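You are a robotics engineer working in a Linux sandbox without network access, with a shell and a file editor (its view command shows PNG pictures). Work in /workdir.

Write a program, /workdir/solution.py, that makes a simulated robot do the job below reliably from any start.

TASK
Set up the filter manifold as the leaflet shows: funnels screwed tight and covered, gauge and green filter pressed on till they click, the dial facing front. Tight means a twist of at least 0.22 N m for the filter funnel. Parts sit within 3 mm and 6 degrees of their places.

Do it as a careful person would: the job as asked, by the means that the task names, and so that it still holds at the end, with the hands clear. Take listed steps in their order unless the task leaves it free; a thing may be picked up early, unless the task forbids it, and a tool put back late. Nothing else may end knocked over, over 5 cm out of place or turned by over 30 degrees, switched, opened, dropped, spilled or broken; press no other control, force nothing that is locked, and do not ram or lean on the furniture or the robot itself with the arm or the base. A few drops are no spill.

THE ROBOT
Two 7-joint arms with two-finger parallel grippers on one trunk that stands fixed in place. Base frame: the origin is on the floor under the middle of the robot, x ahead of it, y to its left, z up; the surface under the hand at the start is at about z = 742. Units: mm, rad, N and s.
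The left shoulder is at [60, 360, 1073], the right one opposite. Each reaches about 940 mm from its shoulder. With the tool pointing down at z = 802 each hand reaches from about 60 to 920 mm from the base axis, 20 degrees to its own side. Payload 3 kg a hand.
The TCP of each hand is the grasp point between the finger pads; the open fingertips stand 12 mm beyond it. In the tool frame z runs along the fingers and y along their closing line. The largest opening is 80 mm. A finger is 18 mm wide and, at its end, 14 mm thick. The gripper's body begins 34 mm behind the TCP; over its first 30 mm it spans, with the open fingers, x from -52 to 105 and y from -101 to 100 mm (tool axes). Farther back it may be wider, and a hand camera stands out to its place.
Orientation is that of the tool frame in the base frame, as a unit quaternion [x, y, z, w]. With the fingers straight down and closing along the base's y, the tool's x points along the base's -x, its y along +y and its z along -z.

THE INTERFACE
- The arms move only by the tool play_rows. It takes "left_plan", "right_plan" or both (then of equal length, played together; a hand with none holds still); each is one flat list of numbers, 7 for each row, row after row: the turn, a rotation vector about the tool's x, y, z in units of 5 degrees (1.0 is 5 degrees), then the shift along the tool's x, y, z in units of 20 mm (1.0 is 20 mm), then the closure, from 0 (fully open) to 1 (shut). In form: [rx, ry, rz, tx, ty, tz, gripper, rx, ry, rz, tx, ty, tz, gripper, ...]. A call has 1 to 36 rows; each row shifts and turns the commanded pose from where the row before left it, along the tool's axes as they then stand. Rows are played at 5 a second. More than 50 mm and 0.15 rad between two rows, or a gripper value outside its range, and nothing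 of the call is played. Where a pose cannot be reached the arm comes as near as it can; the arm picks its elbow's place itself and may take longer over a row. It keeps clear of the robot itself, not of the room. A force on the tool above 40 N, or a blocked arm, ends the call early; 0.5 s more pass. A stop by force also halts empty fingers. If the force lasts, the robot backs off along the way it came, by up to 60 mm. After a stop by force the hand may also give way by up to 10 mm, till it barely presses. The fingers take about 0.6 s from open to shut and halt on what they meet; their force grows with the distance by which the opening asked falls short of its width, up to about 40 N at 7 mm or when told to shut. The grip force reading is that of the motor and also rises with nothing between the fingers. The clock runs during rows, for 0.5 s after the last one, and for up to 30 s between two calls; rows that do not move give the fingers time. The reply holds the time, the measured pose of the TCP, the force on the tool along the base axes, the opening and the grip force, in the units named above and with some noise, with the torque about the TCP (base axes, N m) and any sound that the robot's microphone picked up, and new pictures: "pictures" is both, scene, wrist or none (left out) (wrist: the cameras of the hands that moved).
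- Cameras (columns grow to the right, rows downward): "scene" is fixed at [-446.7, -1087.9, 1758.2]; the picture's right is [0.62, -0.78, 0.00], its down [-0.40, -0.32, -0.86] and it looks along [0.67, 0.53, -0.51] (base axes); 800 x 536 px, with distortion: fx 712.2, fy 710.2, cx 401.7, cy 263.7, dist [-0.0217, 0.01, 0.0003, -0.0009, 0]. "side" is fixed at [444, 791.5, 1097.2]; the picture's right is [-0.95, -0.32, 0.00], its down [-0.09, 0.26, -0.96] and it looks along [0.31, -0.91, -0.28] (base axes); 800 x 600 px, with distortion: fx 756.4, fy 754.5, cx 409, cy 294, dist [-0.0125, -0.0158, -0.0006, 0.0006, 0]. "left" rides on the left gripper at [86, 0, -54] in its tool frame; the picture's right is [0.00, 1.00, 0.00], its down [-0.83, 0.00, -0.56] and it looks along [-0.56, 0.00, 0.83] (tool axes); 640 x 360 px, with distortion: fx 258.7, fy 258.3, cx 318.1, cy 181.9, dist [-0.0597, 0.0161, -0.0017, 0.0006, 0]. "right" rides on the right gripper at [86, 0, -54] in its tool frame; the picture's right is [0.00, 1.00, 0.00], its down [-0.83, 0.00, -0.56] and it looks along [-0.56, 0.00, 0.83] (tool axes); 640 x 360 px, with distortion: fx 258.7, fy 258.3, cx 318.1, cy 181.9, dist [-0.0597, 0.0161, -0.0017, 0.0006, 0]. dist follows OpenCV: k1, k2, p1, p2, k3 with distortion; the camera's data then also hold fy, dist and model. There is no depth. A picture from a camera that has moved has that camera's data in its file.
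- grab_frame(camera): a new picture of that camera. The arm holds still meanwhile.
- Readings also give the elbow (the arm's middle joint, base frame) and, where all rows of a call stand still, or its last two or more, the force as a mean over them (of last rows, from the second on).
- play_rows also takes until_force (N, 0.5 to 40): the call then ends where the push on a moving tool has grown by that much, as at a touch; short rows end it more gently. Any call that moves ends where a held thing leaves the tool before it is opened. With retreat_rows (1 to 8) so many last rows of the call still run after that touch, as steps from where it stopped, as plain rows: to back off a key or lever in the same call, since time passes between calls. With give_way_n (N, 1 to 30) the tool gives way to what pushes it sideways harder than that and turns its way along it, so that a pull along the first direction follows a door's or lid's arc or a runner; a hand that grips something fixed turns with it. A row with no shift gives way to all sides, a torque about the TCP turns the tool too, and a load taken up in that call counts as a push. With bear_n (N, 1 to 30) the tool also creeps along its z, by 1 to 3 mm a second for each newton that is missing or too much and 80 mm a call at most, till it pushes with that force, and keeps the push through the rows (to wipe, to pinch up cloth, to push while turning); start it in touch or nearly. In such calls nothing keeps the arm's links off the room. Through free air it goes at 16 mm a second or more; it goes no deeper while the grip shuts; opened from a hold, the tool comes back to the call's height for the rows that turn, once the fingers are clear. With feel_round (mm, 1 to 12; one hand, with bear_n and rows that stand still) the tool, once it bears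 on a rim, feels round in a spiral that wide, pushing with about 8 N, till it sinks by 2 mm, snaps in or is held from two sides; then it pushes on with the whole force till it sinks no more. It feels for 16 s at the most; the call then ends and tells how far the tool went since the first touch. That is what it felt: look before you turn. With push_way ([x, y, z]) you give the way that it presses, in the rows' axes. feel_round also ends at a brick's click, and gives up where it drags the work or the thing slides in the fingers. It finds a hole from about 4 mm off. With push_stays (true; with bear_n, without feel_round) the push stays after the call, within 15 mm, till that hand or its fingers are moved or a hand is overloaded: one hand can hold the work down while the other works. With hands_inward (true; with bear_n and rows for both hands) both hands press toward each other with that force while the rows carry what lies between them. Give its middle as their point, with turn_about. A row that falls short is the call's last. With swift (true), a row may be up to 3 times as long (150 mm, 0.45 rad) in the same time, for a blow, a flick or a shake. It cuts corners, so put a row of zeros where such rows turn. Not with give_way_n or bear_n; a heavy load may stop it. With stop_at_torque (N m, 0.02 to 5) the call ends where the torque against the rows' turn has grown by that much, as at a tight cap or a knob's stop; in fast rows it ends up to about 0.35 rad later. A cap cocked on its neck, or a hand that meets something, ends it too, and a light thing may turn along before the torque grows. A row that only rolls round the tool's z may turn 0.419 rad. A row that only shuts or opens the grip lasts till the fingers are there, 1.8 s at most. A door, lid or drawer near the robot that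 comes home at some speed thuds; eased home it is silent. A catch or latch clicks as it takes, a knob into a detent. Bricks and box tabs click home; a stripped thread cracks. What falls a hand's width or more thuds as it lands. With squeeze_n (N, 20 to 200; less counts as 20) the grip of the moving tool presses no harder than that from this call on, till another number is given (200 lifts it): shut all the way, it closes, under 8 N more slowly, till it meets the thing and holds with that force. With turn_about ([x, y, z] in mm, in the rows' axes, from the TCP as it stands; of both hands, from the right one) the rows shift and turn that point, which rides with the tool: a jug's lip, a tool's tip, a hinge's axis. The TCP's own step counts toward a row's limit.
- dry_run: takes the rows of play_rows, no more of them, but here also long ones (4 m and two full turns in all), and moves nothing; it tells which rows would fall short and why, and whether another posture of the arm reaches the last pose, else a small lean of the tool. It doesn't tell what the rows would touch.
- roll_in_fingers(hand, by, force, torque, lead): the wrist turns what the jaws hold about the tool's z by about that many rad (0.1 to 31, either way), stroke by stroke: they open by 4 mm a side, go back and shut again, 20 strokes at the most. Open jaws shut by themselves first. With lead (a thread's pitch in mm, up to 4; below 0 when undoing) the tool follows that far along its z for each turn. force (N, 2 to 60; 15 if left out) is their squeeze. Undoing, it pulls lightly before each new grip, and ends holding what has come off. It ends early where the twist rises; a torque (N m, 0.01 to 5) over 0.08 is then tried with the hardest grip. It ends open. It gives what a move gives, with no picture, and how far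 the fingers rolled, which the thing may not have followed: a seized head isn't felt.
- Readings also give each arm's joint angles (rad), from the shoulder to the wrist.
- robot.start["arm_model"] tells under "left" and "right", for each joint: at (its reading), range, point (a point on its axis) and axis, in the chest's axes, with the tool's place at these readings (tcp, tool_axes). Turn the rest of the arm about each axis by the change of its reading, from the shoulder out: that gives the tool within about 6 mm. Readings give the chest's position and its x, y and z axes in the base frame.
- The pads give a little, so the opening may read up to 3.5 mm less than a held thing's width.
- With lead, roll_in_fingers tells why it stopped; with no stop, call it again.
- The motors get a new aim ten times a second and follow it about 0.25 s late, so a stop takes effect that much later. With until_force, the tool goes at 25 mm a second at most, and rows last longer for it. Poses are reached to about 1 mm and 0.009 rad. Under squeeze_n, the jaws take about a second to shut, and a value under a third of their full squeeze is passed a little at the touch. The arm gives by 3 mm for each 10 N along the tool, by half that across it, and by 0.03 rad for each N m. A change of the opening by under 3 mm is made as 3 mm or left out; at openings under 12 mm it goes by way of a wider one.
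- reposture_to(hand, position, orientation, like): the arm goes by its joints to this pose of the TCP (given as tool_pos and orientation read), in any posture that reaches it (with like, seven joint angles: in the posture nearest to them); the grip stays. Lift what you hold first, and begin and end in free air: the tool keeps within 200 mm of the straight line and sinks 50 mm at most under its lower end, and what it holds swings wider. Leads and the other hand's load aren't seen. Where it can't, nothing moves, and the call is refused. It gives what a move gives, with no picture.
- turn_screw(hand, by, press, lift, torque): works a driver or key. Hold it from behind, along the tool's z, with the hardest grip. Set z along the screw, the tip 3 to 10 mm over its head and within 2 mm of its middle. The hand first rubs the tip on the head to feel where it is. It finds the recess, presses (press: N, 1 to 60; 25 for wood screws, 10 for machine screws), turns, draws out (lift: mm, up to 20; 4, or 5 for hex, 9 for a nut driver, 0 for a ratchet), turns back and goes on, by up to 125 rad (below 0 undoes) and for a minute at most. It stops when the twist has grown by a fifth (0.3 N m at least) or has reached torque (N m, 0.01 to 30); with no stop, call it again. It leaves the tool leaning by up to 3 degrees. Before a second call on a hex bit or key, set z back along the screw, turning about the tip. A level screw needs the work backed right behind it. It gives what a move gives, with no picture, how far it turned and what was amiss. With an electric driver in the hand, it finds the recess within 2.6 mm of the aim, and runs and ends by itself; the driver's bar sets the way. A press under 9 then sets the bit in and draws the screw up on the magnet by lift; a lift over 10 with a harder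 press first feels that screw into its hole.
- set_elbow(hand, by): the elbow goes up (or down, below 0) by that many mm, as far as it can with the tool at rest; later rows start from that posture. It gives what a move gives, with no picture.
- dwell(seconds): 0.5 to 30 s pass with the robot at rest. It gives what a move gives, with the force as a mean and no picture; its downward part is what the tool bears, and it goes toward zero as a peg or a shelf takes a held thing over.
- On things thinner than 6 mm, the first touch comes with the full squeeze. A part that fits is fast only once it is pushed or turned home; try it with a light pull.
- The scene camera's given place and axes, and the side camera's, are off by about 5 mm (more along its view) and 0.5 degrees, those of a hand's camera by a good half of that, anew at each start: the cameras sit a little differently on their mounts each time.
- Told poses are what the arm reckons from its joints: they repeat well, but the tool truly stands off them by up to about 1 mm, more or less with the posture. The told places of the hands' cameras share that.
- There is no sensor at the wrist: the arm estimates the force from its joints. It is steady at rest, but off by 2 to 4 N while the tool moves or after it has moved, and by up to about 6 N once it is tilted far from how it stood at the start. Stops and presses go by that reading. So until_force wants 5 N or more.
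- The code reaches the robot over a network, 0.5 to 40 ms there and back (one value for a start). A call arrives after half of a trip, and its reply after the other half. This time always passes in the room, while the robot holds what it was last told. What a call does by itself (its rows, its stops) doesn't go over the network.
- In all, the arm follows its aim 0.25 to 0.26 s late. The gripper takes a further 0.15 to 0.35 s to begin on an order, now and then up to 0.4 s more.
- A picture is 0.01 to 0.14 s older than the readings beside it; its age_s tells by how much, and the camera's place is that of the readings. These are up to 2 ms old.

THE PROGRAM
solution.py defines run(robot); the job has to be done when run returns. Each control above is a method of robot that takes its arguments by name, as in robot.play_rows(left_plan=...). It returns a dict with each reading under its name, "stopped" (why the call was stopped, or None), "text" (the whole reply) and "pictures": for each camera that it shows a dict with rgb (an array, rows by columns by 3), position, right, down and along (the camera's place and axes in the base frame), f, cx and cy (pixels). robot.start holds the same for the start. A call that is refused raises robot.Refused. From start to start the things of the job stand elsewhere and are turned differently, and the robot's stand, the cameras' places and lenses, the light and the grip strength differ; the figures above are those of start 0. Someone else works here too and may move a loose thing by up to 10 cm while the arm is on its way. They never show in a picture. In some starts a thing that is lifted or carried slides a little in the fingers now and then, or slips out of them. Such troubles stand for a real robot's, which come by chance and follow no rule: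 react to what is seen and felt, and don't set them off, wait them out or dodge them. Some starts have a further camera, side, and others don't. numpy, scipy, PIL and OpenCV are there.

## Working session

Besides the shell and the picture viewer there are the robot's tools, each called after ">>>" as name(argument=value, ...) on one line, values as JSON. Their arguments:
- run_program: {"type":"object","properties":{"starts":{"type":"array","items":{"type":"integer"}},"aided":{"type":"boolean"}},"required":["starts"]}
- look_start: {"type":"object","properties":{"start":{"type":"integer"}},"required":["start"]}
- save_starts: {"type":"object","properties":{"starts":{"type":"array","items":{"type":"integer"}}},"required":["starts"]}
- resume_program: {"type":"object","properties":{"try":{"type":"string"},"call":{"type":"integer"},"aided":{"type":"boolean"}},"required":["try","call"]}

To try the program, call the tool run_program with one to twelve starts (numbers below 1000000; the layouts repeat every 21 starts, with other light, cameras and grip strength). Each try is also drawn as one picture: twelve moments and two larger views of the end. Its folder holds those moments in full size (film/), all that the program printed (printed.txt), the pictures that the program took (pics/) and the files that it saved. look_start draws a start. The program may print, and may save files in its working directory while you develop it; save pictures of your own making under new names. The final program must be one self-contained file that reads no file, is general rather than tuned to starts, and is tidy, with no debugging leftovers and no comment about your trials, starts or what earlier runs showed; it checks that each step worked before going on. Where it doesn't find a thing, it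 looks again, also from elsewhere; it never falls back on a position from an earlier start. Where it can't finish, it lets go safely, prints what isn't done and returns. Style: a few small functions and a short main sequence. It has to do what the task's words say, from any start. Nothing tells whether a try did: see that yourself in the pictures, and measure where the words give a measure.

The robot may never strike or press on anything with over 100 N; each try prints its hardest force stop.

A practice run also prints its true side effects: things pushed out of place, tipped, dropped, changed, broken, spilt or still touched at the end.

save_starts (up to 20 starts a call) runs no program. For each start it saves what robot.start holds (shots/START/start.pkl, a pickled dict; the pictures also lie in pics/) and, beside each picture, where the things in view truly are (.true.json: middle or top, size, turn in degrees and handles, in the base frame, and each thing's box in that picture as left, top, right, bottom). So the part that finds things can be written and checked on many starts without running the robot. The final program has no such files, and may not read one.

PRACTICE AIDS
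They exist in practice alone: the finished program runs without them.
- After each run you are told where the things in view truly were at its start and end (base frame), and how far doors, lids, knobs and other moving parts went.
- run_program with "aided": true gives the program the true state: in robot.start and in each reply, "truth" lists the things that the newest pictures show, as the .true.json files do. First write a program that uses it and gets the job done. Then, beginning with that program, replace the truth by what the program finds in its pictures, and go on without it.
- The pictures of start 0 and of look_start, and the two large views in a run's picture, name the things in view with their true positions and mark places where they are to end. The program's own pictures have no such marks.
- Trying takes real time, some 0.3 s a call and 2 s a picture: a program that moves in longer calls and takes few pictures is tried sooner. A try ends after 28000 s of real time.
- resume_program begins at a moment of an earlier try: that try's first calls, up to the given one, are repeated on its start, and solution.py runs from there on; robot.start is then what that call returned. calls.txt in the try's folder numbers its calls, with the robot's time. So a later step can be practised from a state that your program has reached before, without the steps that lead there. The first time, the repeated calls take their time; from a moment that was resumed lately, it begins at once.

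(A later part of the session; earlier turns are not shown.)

View /tmp/m_side.png

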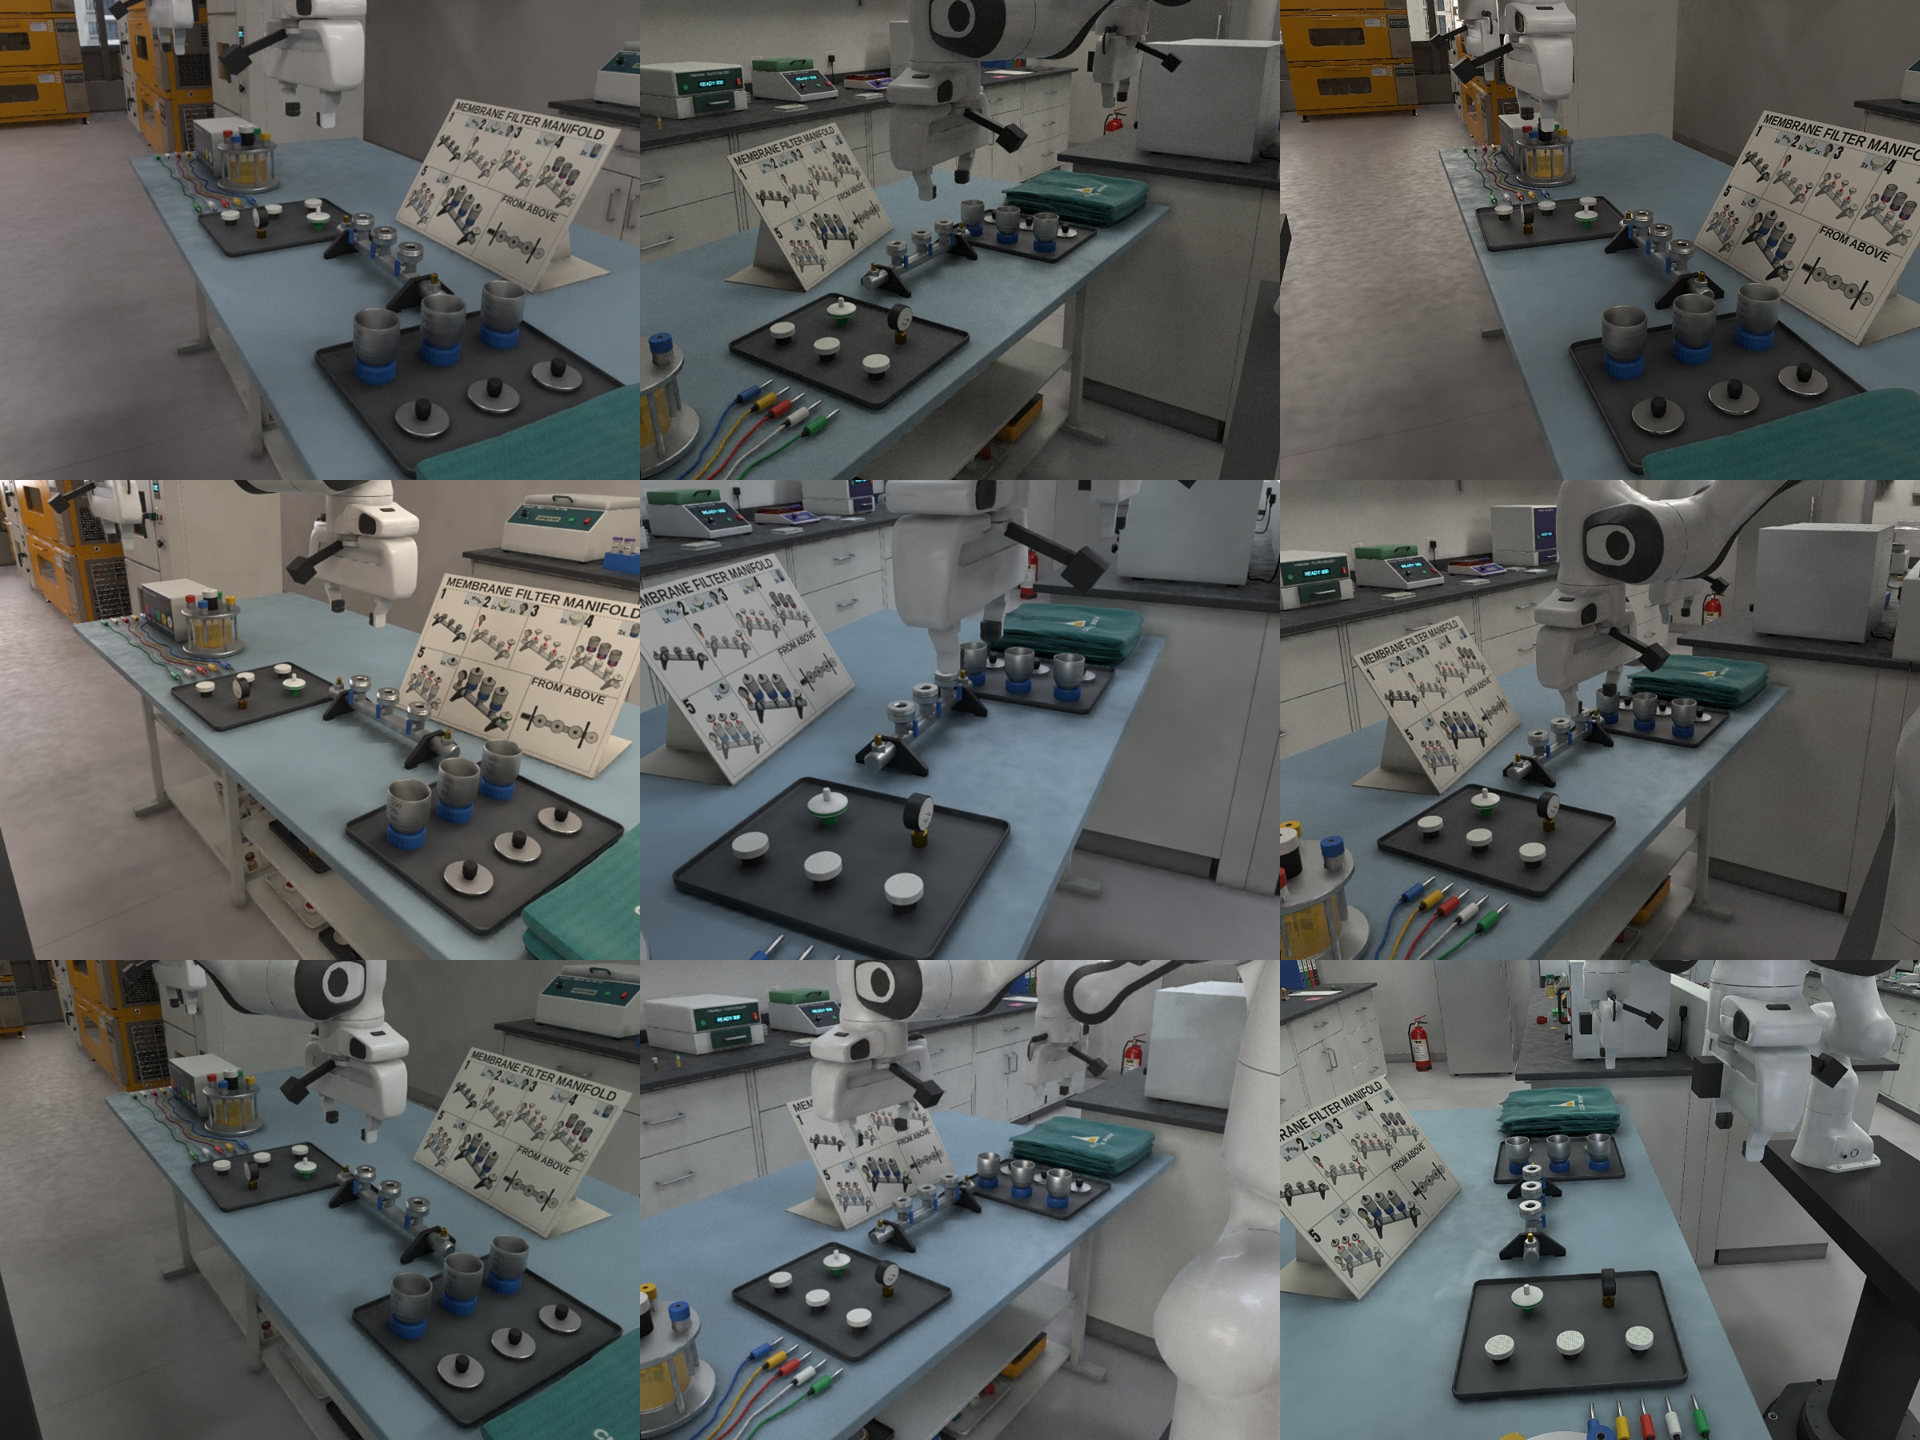

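View /tmp/m_scene.png

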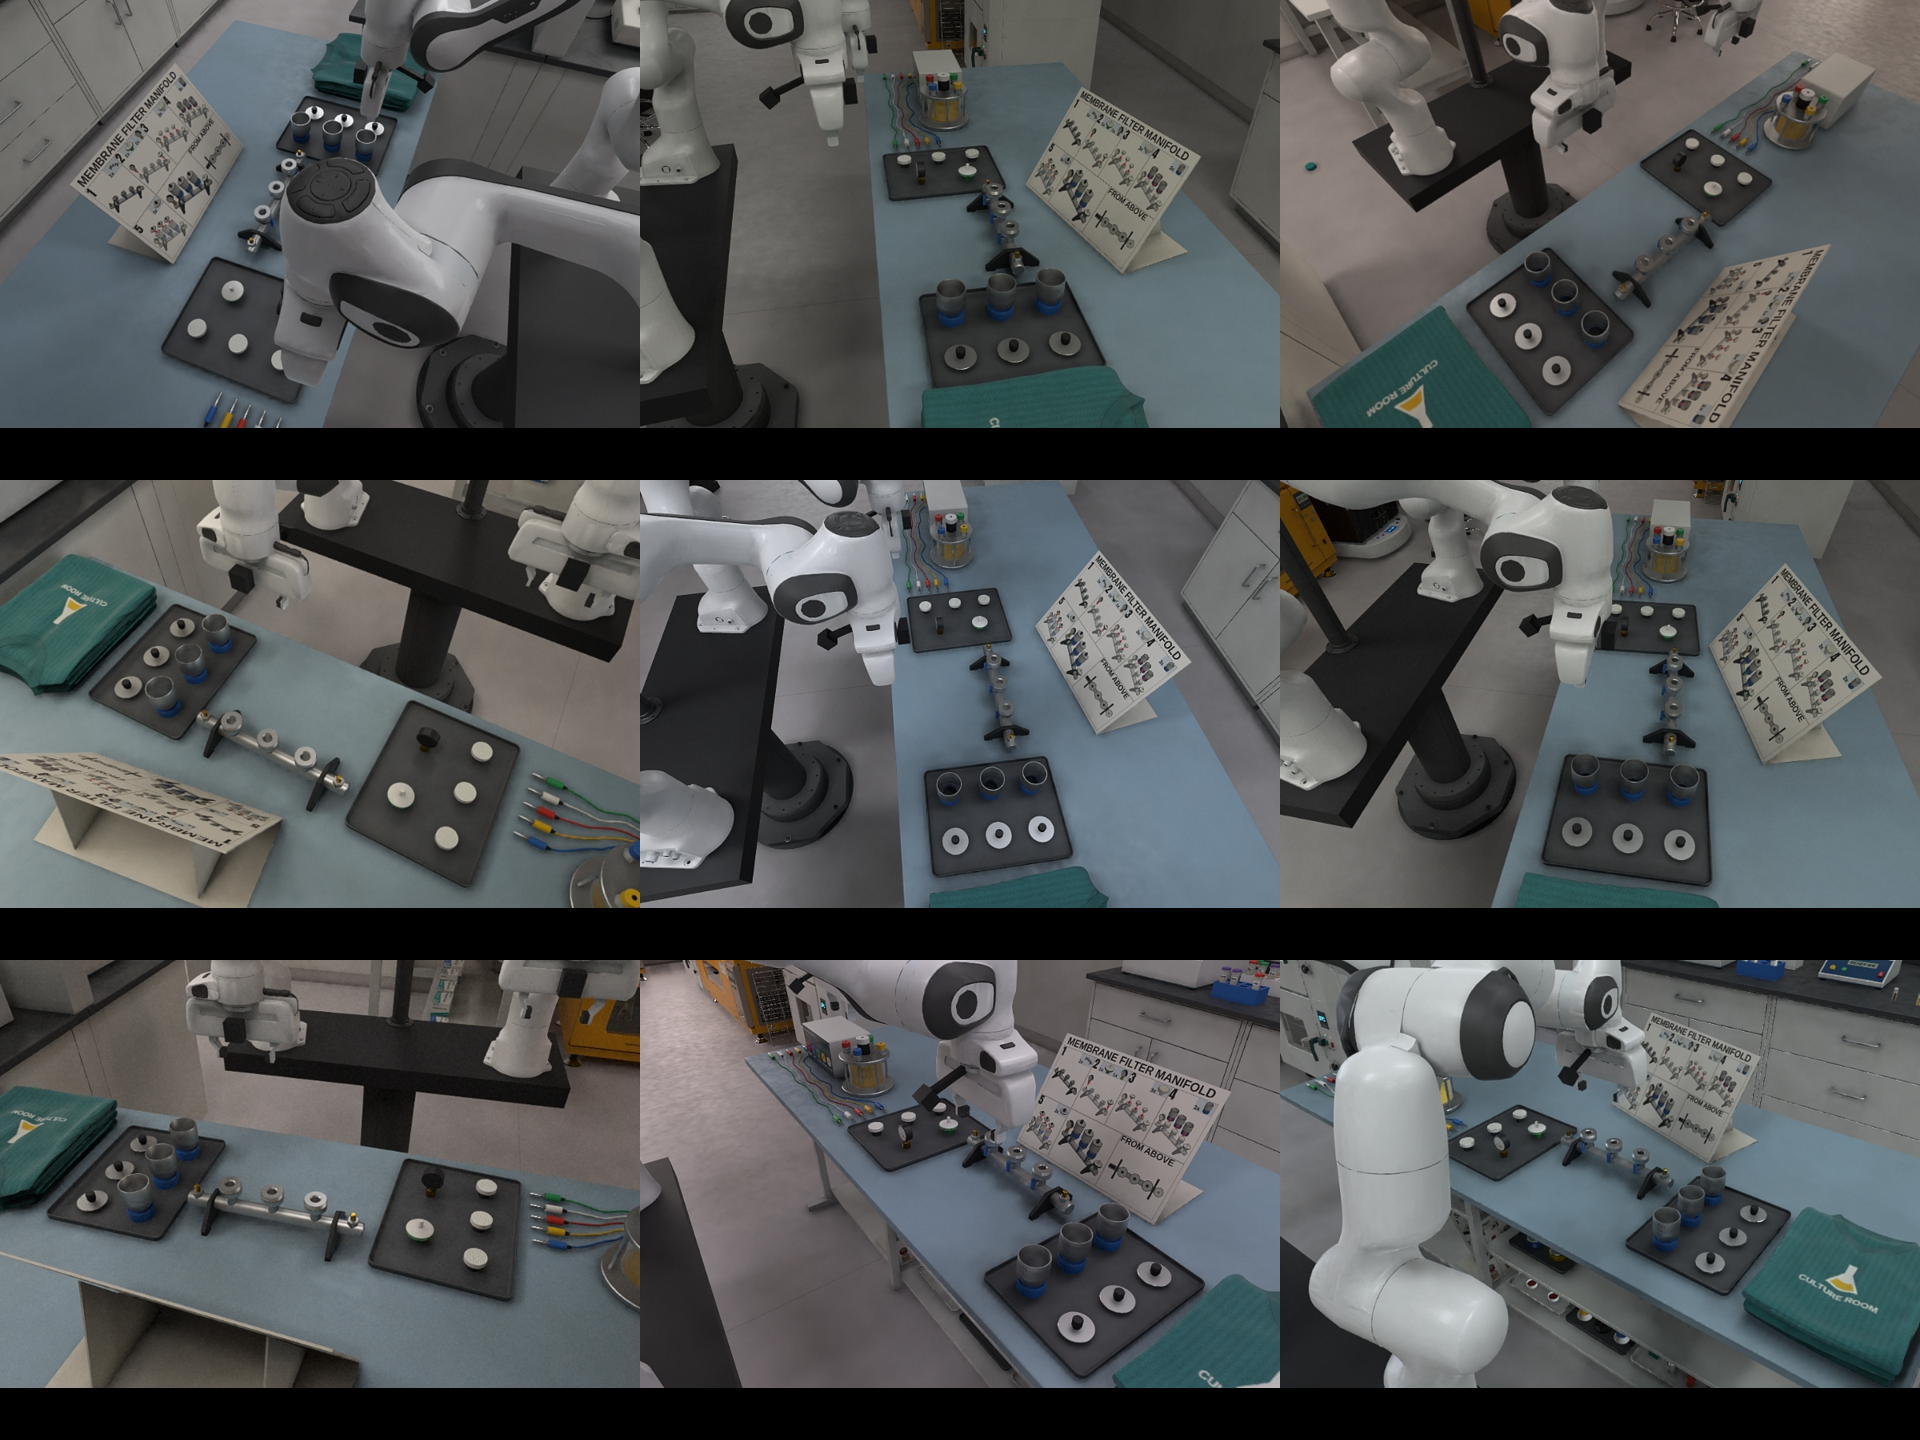

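```bash
cd /workdir; mkdir -p dev; cat > dev/lib0.py <<'E'
import numpy as np, pickle
from scipy.spatial.transform import Rotation as Rot, Slerp
DOWN = Rot.from_quat([0,1,0,0])
def facing(yaw=0,pitch=0):
    return Rot.from_euler('z',yaw,degrees=True)*Rot.from_euler('y',-pitch,degrees=True)*DOWN
class Arm:
    def __init__(s,robot,name):
        s.r=robot; s.n=name; s.last=robot.start; s.grip=1-s.last[name+'_opening']/80 if s.last[name+'_grip_force']<3 else 1.0
        s.grip=float(np.clip(s.grip,0,1))
    @property
    def pos(s): return np.array(s.last[s.n+'_tool_pos'],float)
    @property
    def rot(s): return Rot.from_quat(s.last[s.n+'_orientation'])
    def log(s,tag=''):
        l=s.last;n=s.n
        e=(s.rot*DOWN.inv()).as_euler('xyz',degrees=True).round(2)
        extra=[x for x in l['text'].split('\n') if not x.startswith(('left_','right_','chest','clock'))]
        print(tag,n,'t',l['clock'],l[n+'_tool_pos'],e,'F',l[n+'_ft_force'],'T',l[n+'_wrist_torque'],'o',l[n+'_opening'],l[n+'_grip_force'],'q',l[n+'_joint angles'],l['stopped'],extra)
    def play(s,rows,**k):
        s.last=s.r.play_rows(**{s.n+'_plan':[float(x) for x in np.ravel(rows)]},**k)
        s.log(); return s.last
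    def rows(s,p,R=None,step=40,turn=.14):
        R0=s.rot; R=R0 if R is None else R
        d=np.array(p,float)-s.pos; w=(R0.inv()*R).as_rotvec()
        n=int(max(1,np.ceil(np.linalg.norm(d)/step),np.ceil(np.linalg.norm(w)/turn)))
        out=[]
        for i in range(n):
            Ri=R0*Rot.from_rotvec(w*i/n)
            out.append([*(np.degrees(w/n)/5),*(Ri.inv().apply(d/n)/20),s.grip])
        return out
    def move(s,p,R=None,step=40,still=0,**k):
        print('  ->',np.round(p,1))
        rows=s.rows(p,R,step)+[[0]*6+[s.grip]]*still
        return s.play(rows,**k)
    def jaws(s,opening,**k):
        s.grip=float(np.clip(1-opening/80,0,1))
        return s.play([[0]*6+[s.grip]],**k)
    def look(s):
        return s.r.grab_frame(camera=s.n)['pictures'][s.n]
E
cat > dev/e1.py <<'E'
def run(robot):
    L,R=Arm(robot,'left'),Arm(robot,'right')
    print(robot.start.get('truth'))
    R.move([800,-170,1000],facing(0,25),pictures='wrist',still=2)
    print(R.last['text']); print(R.last.keys())
    R.move([880,-170,1000],facing(0,25),pictures='wrist',still=2)
    R.move([940,-170,1000],facing(0,25),pictures='wrist',still=2)
    R.move([940,-70,1000],facing(0,25),pictures='wrist',still=2)
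    R.move([940,20,1000],facing(0,25),pictures='wrist',still=2)
    R.move([900,20,900],facing(0,25),pictures='wrist',still=2)
    R.move([900,-70,900],facing(0,25),pictures='wrist',still=2)
    R.move([900,-170,900],facing(0,25),pictures='wrist',still=2)
    R.move([824,-240,870],facing(0,0),pictures='wrist',still=2)
    R.move([824,-166,870],facing(0,0),pictures='wrist',still=2)
    R.move([824,-86,870],facing(0,0),pictures='wrist',still=2)
    print(R.last.get('truth'))
    R.move([740,-86,830],facing(0,35),pictures='wrist',still=2)
    R.move([760,-210,830],facing(0,35),pictures='wrist',still=2)
    R.move([600,-300,950],facing(0,0))
    R.move([644,-352,880],facing(0,0),pictures='wrist',still=2)
    R.move([644,-462,870],facing(0,0),pictures='wrist',still=2)
    R.move([540,-410,870],facing(0,35))
    R.move([560,-410,820],facing(0,35),pictures='wrist',still=2)
    L.move([687,187,860],facing(0,0),pictures='wrist',still=2)
    L.move([817,187,860],facing(0,0),pictures='wrist',still=2)
    L.move([651,291,860],facing(0,0))
    L.move([651,291,820],facing(0,0),pictures='wrist',still=2)
    L.move([580,240,820],facing(0,35),pictures='wrist',still=2)
    L.move([600,240,800],facing(0,45),pictures='both',still=2)
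E
cat dev/lib0.py dev/e1.py > solution.py
```

```text
(no output)
```

>>> run_program(starts=[8], aided=true)

```text
start 8: the program ran to its end; ended at 38 s after 24 calls; force stops 0; side effects: none; picture: runs/003_start8/film.png
truly, at the start (base frame, mm): membrane support middle [651.0, 291.0, 758.0], turned -90.0 degrees; funnel cover middle [645.0, -462.0, 758.0], turned -89.0 degrees; membrane support middle [751.0, 292.0, 758.0], turned -90.0 degrees; funnel cover middle [745.0, -461.0, 758.0], turned -89.0 degrees; membrane support middle [851.0, 292.0, 758.0], turned -90.0 degrees; funnel cover middle [845.0, -460.0, 758.0], turned -89.0 degrees; filter funnel middle [644.0, -352.0, 784.0], turned -89.0 degrees; filter funnel middle [744.0, -351.0, 784.0], turned -89.0 degrees; filter funnel middle [844.0, -350.0, 784.0], turned -89.0 degrees; vacuum gauge middle [687.0, 187.0, 777.0], turned -90.0 degrees; pump guard filter middle [817.0, 187.0, 768.0], turned -90.0 degrees; filter manifold middle [824.0, -86.0, 785.0], turned -88.0 degrees; funnel tray middle [745.0, -406.0, 747.0], turned -89.0 degrees; green plug middle [592.0, 417.0, 747.0], turned 2.0 degrees; white plug middle [628.0, 418.0, 747.0], turned 2.0 degrees; red plug middle [661.0, 419.0, 747.0], turned 2.0 degrees
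truly, at the end (base frame, mm): membrane support middle [651.0, 291.0, 758.0], turned -90.0 degrees; funnel cover middle [645.0, -462.0, 758.0], turned -89.0 degrees; membrane support middle [751.0, 292.0, 758.0], turned -90.0 degrees; funnel cover middle [745.0, -461.0, 758.0], turned -89.0 degrees; membrane support middle [851.0, 292.0, 758.0], turned -90.0 degrees; funnel cover middle [845.0, -460.0, 758.0], turned -89.0 degrees; filter funnel middle [644.0, -352.0, 784.0], turned -89.0 degrees; filter funnel middle [744.0, -351.0, 784.0], turned -89.0 degrees; filter funnel middle [844.0, -350.0, 784.0], turned -89.0 degrees; vacuum gauge middle [687.0, 187.0, 777.0], turned -90.0 degrees; pump guard filter middle [817.0, 187.0, 768.0], turned -90.0 degrees; membrane tray middle [752.0, 237.0, 750.0], turned -90.0 degrees; green plug middle [592.0, 417.0, 747.0], turned 2.0 degrees; white plug middle [628.0, 418.0, 747.0], turned 2.0 degrees; funnel tray middle [745.0, -406.0, 747.0], turned -89.0 degrees; red plug middle [661.0, 419.0, 747.0], turned 2.0 degrees
a turn about the tool's z of: [2.618, -4.363]"]
  -> [ 644 -462  870]
 right t 22.9 [643.6, -462.4, 870.2] [-0.    0.34 -0.23] F [-0.5, -0.2, 0.3] T [-0.04, 0.03, -0.06] o 80.0 0.0 q [-0.199, 0.417, 0.026, 2.058, -0.017, 0.672, -0.159] None ["right joints allow a turn about the tool's z of: [2.793, -4.014]"]
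  -> [ 540 -410  870]
 right t 25.2 [540.1, -410.2, 869.3] [  0.   -35.28   0.  ] F [1.7, -0.3, 0.0] T [-0.04, 0.03, -0.12] o 80.0 0.0 q [-0.71, 0.307, 0.611, 2.752, 0.155, -0.482, -0.337] None ["right joints allow a turn about the tool's z of: [2.967, -4.189]"]
  -> [ 560 -410  820]
 right t 26.6 [560.4, -409.4, 820.2] [  0.27 -35.02  -0.08] F [1.1, -0.7, 0.3] T [-0.04, 0.09, -0.02] o 80.0 0.1 q [-0.593, 0.513, 0.506, 2.635, 0.209, -0.569, -0.429] None ["right joints allow a turn about the tool's z of: [2.618, -3.84]"]
  -> [687 187 860]
 left t 29.0 [686.8, 187.6, 859.9] [ 0.    0.   -0.11] F [-1.2, 0.1, 1.1] T [-0.04, -0.16, 0.1] o 80.0 0.0 q [0.202, 0.576, 0.072, 1.822, -0.058, 0.747, 0.302] None ["left joints allow a turn about the tool's z of: [4.363, -2.269]"]
  -> [817 187 860]
 left t 30.7 [817.7, 187.3, 860.5] [ 0.    0.   -0.11] F [-0.6, 0.5, 0.5] T [-0.09, -0.1, -0.05] o 80.0 0.1 q [0.19, 1.007, 0.056, 1.047, -0.054, 1.089, 0.244] None ["left joints allow a turn about the tool's z of: [4.189, -1.92]"]
  -> [651 291 860]
 left t 33.0 [651.0, 289.6, 859.8] [0.   0.11 0.46] F [0.4, 3.2, 1.1] T [-0.35, 0.09, -0.06] o 80.0 0.0 q [0.072, 0.443, 0.049, 2.049, -0.035, 0.651, 0.148] None ["left joints allow a turn about the tool's z of: [4.363, -2.618]"]
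  -> [651 291 820]
 left t 34.8 [650.4, 291.6, 819.7] [-0.    0.11 -0.11] F [0.6, 1.0, 1.1] T [-0.13, 0.13, 0.07] o 80.0 0.1 q [0.07, 0.525, 0.045, 2.046, -0.042, 0.572, 0.141] None ["left joints allow a turn about the tool's z of: [4.363, -2.618]"]
  -> [580 240 820]
 left t 36.8 [580.5, 239.9, 819.8] [  0.04 -35.38  -0.13] F [0.6, 1.6, 2.4] T [-0.23, 0.05, -0.14] o 80.0 0.1 q [0.759, 0.548, -0.485, 2.545, -0.024, -0.475, 0.433] None ["left joints allow a turn about the tool's z of: [4.887, -2.443]"]
  -> [600 240 800]
 left t 37.7 [589.4, 239.6, 811.9] [  0.19 -39.15  -0.19] F [-1.4, 2.5, 3.7] T [-0.24, 0.07, -0.14] o 80.0 0.1 q [0.77, 0.625, -0.485, 2.515, 0.014, -0.571, 0.442] None ['left hand out of reach, approached as far as the arm can: row 2 (row 2: joint 6 at its end (1 is at the shoulder); short by 13.0 mm and 0.087 rad)', "left joints allow a turn about the tool's z of: [4.189, -1.92]"]
```

```bash
cd /workdir; ls runs/003_start8 runs/003_start8/pics runs/003_start8/film; cut -c1-420 runs/003_start8/printed.txt | head -70; cat runs/003_start8/calls.txt | head
```

```text
runs/003_start8:
calls.txt
film
film.png
pics
printed.txt
solution.py

runs/003_start8/film:
00_0s.png
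01_6s.png
02_6s.png
03_12s.png
04_18s.png
05_25s.png
06_25s.png
07_31s.png
08_37s.png
09_38s.png
10_38s.png
11_38s.png

runs/003_start8/pics:
000_left.json
000_left.png
000_right.json
000_right.png
000_scene.json
000_scene.png
000_side.json
000_side.png
001_right.json
001_right.png
002_right.json
002_right.png
003_right.json
003_right.png
004_right.json
004_right.png
006_right.json
006_right.png
007_right.json
007_right.png
008_right.json
008_right.png
009_right.json
009_right.png
010_right.json
010_right.png
012_right.json
012_right.png
013_right.json
013_right.png
014_right.json
014_right.png
015_right.json
015_right.png
018_right.json
018_right.png
019_right.json
019_right.png
022_right.json
022_right.png
023_left.json
023_left.png
024_left.json
024_left.png
027_left.json
027_left.png
028_left.json
028_left.png
030_left.json
030_left.png
030_scene.json
030_scene.png
[{'name': 'membrane support', 'centre': [651.0, 291.0, 758.0], 'size': [40.0, 40.0, 26.0], 'yaw': -90.0, 'tilt': 0, 'foot_top_z': [745.0, 771.0]}, {'name': 'funnel cover', 'centre': [645.0, -462.0, 758.0], 'size': [60.0, 60.0, 29.0], 'yaw': -89.0, 'tilt': 0, 'foot_top_z': [744.0, 773.0]}, {'name': 'membrane support', 'centre': [751.0, 292.0, 758.0], 'size': [40.0, 40.0, 26.0], 'yaw': -90.0, 'tilt': 0, 'foot_top_z': [
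  -> [ 800 -170 1000]
 right t 2.2 [799.8, -169.8, 999.5] [  0.   -24.82   0.  ] F [0.4, -0.6, 0.6] T [0.02, 0.09, -0.1] o 80.0 0.0 q [0.232, 0.55, 0.035, 1.613, -0.232, 0.572, 0.426] None ["right joints allow a turn about the tool's z of: [2.269, -4.363]"]
clock: 2.2
left_tool_pos: [599.4, 275.0, 1092.6]
left_orientation: [0.001, 1.0, 0.0, 0.0]
left_ft_force: [-0.5, 0.4, 0.4]
left_mean force: [-0.7, 0.82, 0.77]
left_wrist_torque: [0.04, -0.11, -0.02]
left_opening: 80.0
left_grip_force: 0.1
left_joint angles: [0.113, -0.021, 0.044, 2.037, 0.0, 1.126, 0.155]
left_elbow: [134.9, 347.8, 1391.0]
right_tool_pos: [799.8, -169.8, 999.5]
right_orientation: [0.0, 0.977, 0.0, 0.215]
right_ft_force: [0.4, -0.6, 0.6]
right_mean force: [0.91, -0.95, 0.78]
right_wrist_torque: [0.02, 0.09, -0.1]
right_opening: 80.0
right_grip_force: 0.0
right_joint angles: [0.232, 0.55, 0.035, 1.613, -0.232, 0.572, 0.426]
right_elbow: [288.9, -302.9, 1299.0]
right joints allow a turn about the tool's z of: [2.269, -4.363]
chest position: [-0.0, 0.1, 1073.0]
chest axes: [[1.0, 0.0001, -0.0001], [-0.0001, 1.0, 0.0], [0.0001, 0.0, 1.0]]
dict_keys(['stopped', 'text', 'clock', 'left_tool_pos', 'left_orientation', 'left_ft_force', 'left_mean force', 'left_wrist_torque', 'left_opening', 'left_grip_force', 'left_joint angles', 'left_elbow', 'right_tool_pos', 'right_orientation', 'right_ft_force', 'right_mean force', 'right_wrist_torque', 'right_opening', 'right_grip_force', 'right_joint angles', 'right_elbow', "right joints allow a turn about the tool's 
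  -> [ 880 -170 1000]
 right t 3.7 [879.8, -170.4, 1000.3] [  0.12 -25.18  -0.03] F [1.9, -1.4, -0.1] T [-0.01, 0.09, -0.14] o 80.0 0.0 q [0.211, 0.836, 0.045, 1.129, -0.194, 0.756, 0.347] None ["right joints allow a turn about the tool's z of: [1.92, -4.189]"]
  -> [ 940 -170 1000]
 right t 4.9 [919.4, -170.3, 1000.0] [  0.12 -25.07  -0.03] F [2.0, -1.9, 1.3] T [0.1, -0.02, -0.01] o 80.0 0.1 q [0.218, 1.157, 0.049, 0.557, -0.166, 1.004, 0.286] None ['right hand out of reach, approached as far as the arm can: row 2 (row 2: the arm is stretched; short by 21.0 mm and 0.0 rad)', "right joints allow a turn about the tool's z of: [1.745, -4.014]"]
  -> [ 940  -70 1000]
 right t 5.6 [918.9, -167.5, 1000.0] [  0.   -25.18   0.  ] F [0.9, -0.7, 0.6] T [0.05, -0.15, -0.1] o 80.0 0.0 q [0.222, 1.157, 0.049, 0.557, -0.168, 1.004, 0.291] None ['right hand out of reach, approached as far as the arm can: row 1 (row 1: the arm is stretched; short by 32.0 mm and 0.0 rad)', "right joints allow a turn about the tool's z of: [1.92, -4.014]"]
  -> [ 940   20 1000]
 right t 6.4 [918.3, -164.7, 999.7] [  0.   -25.18   0.  ] F [1.6, -1.8, 0.9] T [0.14, -0.03, 0.01] o 80.0 0.1 q [0.225, 1.161, 0.047, 0.552, -0.168, 1.007, 0.295] None ['right hand out of reach, approached as far as the arm can: row 1 (row 1: the arm is stretched; short by 35.0 mm and 0.0 rad)', "right joints allow a turn about the tool's z of: [1.92, -4.014]"]
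  -> [900  20 900]
 right t 7.1 [914.7, -145.9, 990.4] [  0.03 -25.29  -0.12] F [1.1, -1.6, 0.8] T [-0.02, 0.22, -0.07] o 80.0 0.0 q [0.281, 1.18, -0.052, 0.541, -0.08, 0.998, 0.304] None ['right hand out of reach, approached as far as the arm can: row 1 (row 1: the arm is stretched; short by 12.0 mm and 0.0 rad)', "right joints allow a turn about the tool's z of: [1.745, -4.014]"]
  -> [900 -70 900]
 right t 8.2 [901.7, -94.9, 927.7] [  0.12 -24.96  -0.03] F [1.0, -1.9, 0.4] T [0.06, 0.18, 0.0] o 80.0 0.0 q [0.344, 1.356, -0.072, 0.374, -0.086, 1.0, 0.375] None ['right hand out of reach, approached as far as the arm can: row 3 (row 3: the arm is stretched; short by 40.0 mm and 0.0 rad)', "right joints allow a turn about the tool's z of: [1.745, -4.014]"]
  -> [ 900 -170  900]
 right t 9.9 [900.0, -170.7, 900.7] [  0.12 -24.96  -0.03] F [1.8, -0.6, -0.4] T [-0.08, 0.25, -0.17] o 80.0 0.1 q [0.316, 1.07, -0.147, 0.981, 0.024, 0.674, 0.258] None ["right joints allow a turn about the tool's z of: [1.92, -4.189]"]
  -> [ 824 -240  870]
 right t 11.7 [824.6, -239.5, 870.3] [-0.11 -0.   -0.23] F [-2.0, -0.9, 1.3] T [0.05, -0.26, -0.08] o 80.0 0.0 q [0.208, 0.974, -0.084, 1.082, 0.077, 1.089, 0.129] None ["right joints allow a turn about the tool's z of: [2.094, -4.014]"]
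  -> [ 824 -166  870]
 right t 13.0 [823.3, -165.8, 870.3] [-0.11 -0.11  0.23] F [-0.8, 0.4, 1.9] T [-0.03, -0.07, -0.17] o 80.0 0.1 q [0.288, 1.051, -0.072, 0.942, 0.065, 1.148, 0.222] None ["right joints allow a turn about the tool's z of: [1.92, -4.014]"]
  -> [824 -86 870]
 right t 14.1 [823.1, -95.5, 870.0] [-0.11 -0.11  0.23] F [0.2, -0.2, 0.7] T [0.04, -0.12, -0.09] o 80.0 0.0 q [0.351, 1.323, -0.061, 0.445, 0.056, 1.374, 0.321] None ['right hand out of reach, approached as far as the arm can: row 2 (row 2: the arm is stretched; short by 10.0 mm and 0.0 rad)', "right joints allow a turn about the tool's z of: [1.745, -4.014]"]
[{'name': 'membrane support', 'centre': [651.0, 291.0, 758.0], 'size': [40.0, 40.0, 26.0], 'yaw': -90.0, 'tilt': 0, 'foot_top_z': [745.0, 771.0]}, {'name': 'funnel cover', 'centre': [645.0, -462.0, 758.0], 'size': [60.0, 60.0, 29.0], 'yaw': -89.0, 'tilt': 0, 'foot_top_z': [744.0, 773.0]}, {'name': 'membrane support', 'centre': [751.0, 292.0, 758.0], 'size': [40.0, 40.0, 26.0], 'yaw': -90.0, 'tilt': 0, 'foot_top_z': [
  -> [740 -86 830]
 right t 16.4 [739.9, -86.8, 829.8] [  0.3  -34.8   -0.57] F [0.7, -0.7, 0.6] T [-0.1, 0.07, -0.18] o 80.0 0.1 q [0.749, 0.815, -0.412, 1.819, -0.209, 0.014, 0.756] None ["right joints allow a turn about the tool's z of: [2.269, -5.061]"]
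  -> [ 760 -210  830]
 right t 18.1 [759.9, -209.7, 830.1] [ -0.08 -35.02   0.27] F [3.2, -1.4, 0.5] T [0.0, 0.21, -0.13] o 80.0 0.0 q [0.442, 0.754, -0.281, 1.904, -0.279, -0.094, 0.576] None ["right joints allow a turn about the tool's z of: [2.793, -5.061]"]
  -> [ 600 -300  950]
 right t 19.9 [600.1, -299.6, 950.3] [ 0.11 -0.46  0.23] F [0.9, 0.9, 0.0] T [-0.01, 0.2, -0.19] o 80.0 0.1 q [-0.005, 0.145, 0.117, 2.225, -0.023, 0.764, 0.124] None ["right joints allow a turn about the tool's z of: [1.92, -3.84]"]
  -> [ 644 -352  880]
 right t 21.4 [643.4, -352.6, 879.4] [-0.23  0.23 -0.23] F [-1.2, -1.5, 1.9] T [0.15, -0.05, -0.06] o 80.0 0.0 q [-0.056, 0.379, 0.07, 2.093, -0.045, 0.677, 0.049] None ["right joints allow a turn about the tool's z of: [2.618, -4.363]"]
  -> [ 644 -462  870]
 right t 22.9 [643.6, -462.4, 870.2] [-0.    0.34 -0.23] F [-0.5, -0.2, 0.3] T [-0.04, 0.03, -0.06] o 80.0 0.0 q [-0.199, 0.417, 0.026, 2.058, -0.017, 0.672, -0.159] None ["right joints allow a turn about the tool's z of: [2.793, -4.014]"]
  -> [ 540 -410  870]
 right t 25.2 [540.1, -410.2, 869.3] [  0.   -35.28   0.  ] F [1.7, -0.3, 0.0] T [-0.04, 0.03, -0.12] o 80.0 0.0 q [-0.71, 0.307, 0.611, 2.752, 0.155, -0.482, -0.337] None ["right joints allow a turn about the tool's z of: [2.967, -4.189]"]
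  -> [ 560 -410  820]
 right t 26.6 [560.4, -409.4, 820.2] [  0.27 -35.02  -0.08] F [1.1, -0.7, 0.3] T [-0.04, 0.09, -0.02] o 80.0 0.1 q [-0.593, 0.513, 0.506, 2.635, 0.209, -0.569, -0.429] None ["right joints allow a turn about the tool's z of: [2.618, -3.84]"]
  -> [687 187 860]
 left t 29.0 [686.8, 187.6, 859.9] [ 0.    0.   -0.11] F [-1.2, 0.1, 1.1] T [-0.04, -0.16, 0.1] o 80.0 0.0 q [0.202, 0.576, 0.072, 1.822, -0.058, 0.747, 0.302] None ["left joints allow a turn about the tool's z of: [4.363, -2.269]"]
  -> [817 187 860]
 left t 30.7 [817.7, 187.3, 860.5] [ 0.    0.   -0.11] F [-0.6, 0.5, 0.5] T [-0.09, -0.1, -0.05] o 80.0 0.1 q [0.19, 1.007, 0.056, 1.047, -0.054, 1.089, 0.244] None ["left joints allow a turn about the tool's z of: [4.189, -1.92]"]
  -> [651 291 860]
 left t 33.0 [651.0, 289.6, 859.8] [0.   0.11 0.46] F [0.4, 3.2, 1.1] T [-0.35, 0.09, -0.06] o 80.0 0.0 q [0.072, 0.443, 0.049, 2.049, -0.035, 0.651, 0.148] None ["left joints allow a turn about the tool's z of: [4.363, -2.618]"]
  -> [651 291 820]
 left t 34.8 [650.4, 291.6, 819.7] [-0.    0.11 -0.11] F [0.6, 1.0, 1.1] T [-0.13, 0.13, 0.07] o 80.0 0.1 q [0.07, 0.525, 0.045, 2.046, -0.042, 0.572, 0.141] None ["left joints allow a turn about the tool's z of: [4.363, -2.618]"]
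  -> [580 240 820]
1 2.2 s play_rows
2 3.7 s play_rows
3 4.9 s play_rows
4 5.6 s play_rows
5 6.4 s play_rows
6 7.1 s play_rows
7 8.2 s play_rows
8 9.9 s play_rows
9 11.7 s play_rows
10 13.0 s play_rows
```

```bash
cd /workdir; cat > dev/mont.py <<'E'
import sys
from PIL import Image
# usage: mont.py out cols scale rot files...   (file may have :l,t,r,b crop)
out,cols,sc,rot=sys.argv[1],int(sys.argv[2]),float(sys.argv[3]),int(sys.argv[4])
ims=[]
for f in sys.argv[5:]:
    p=f.split(':'); im=Image.open(p[0]).convert('RGB')
    if len(p)>1: im=im.crop(tuple(map(int,p[1].split(','))))
    im=im.rotate(rot).resize((int(im.size[0]*sc),int(im.size[1]*sc)),Image.BICUBIC); ims.append(im)
w=max(i.size[0] for i in ims);h=max(i.size[1] for i in ims)
W=Image.new('RGB',(w*cols,h*((len(ims)+cols-1)//cols)))
for k,i in enumerate(ims): W.paste(i,((k%cols)*w,(k//cols)*h))
W.save(out)
E
P=runs/003_start8/pics; python3 dev/mont.py /tmp/a.png 1 3 180 $P/008_right.png $P/007_right.png;  python3 dev/mont.py /tmp/b.png 2 1.5 180 $P/01[02345]_right.png $P/018_right.png; python3 dev/mont.py /tmp/c.png 2 1.5 180 $P/019_right.png $P/022_right.png $P/02[3478]_left.png
```

```text
(no output)
```

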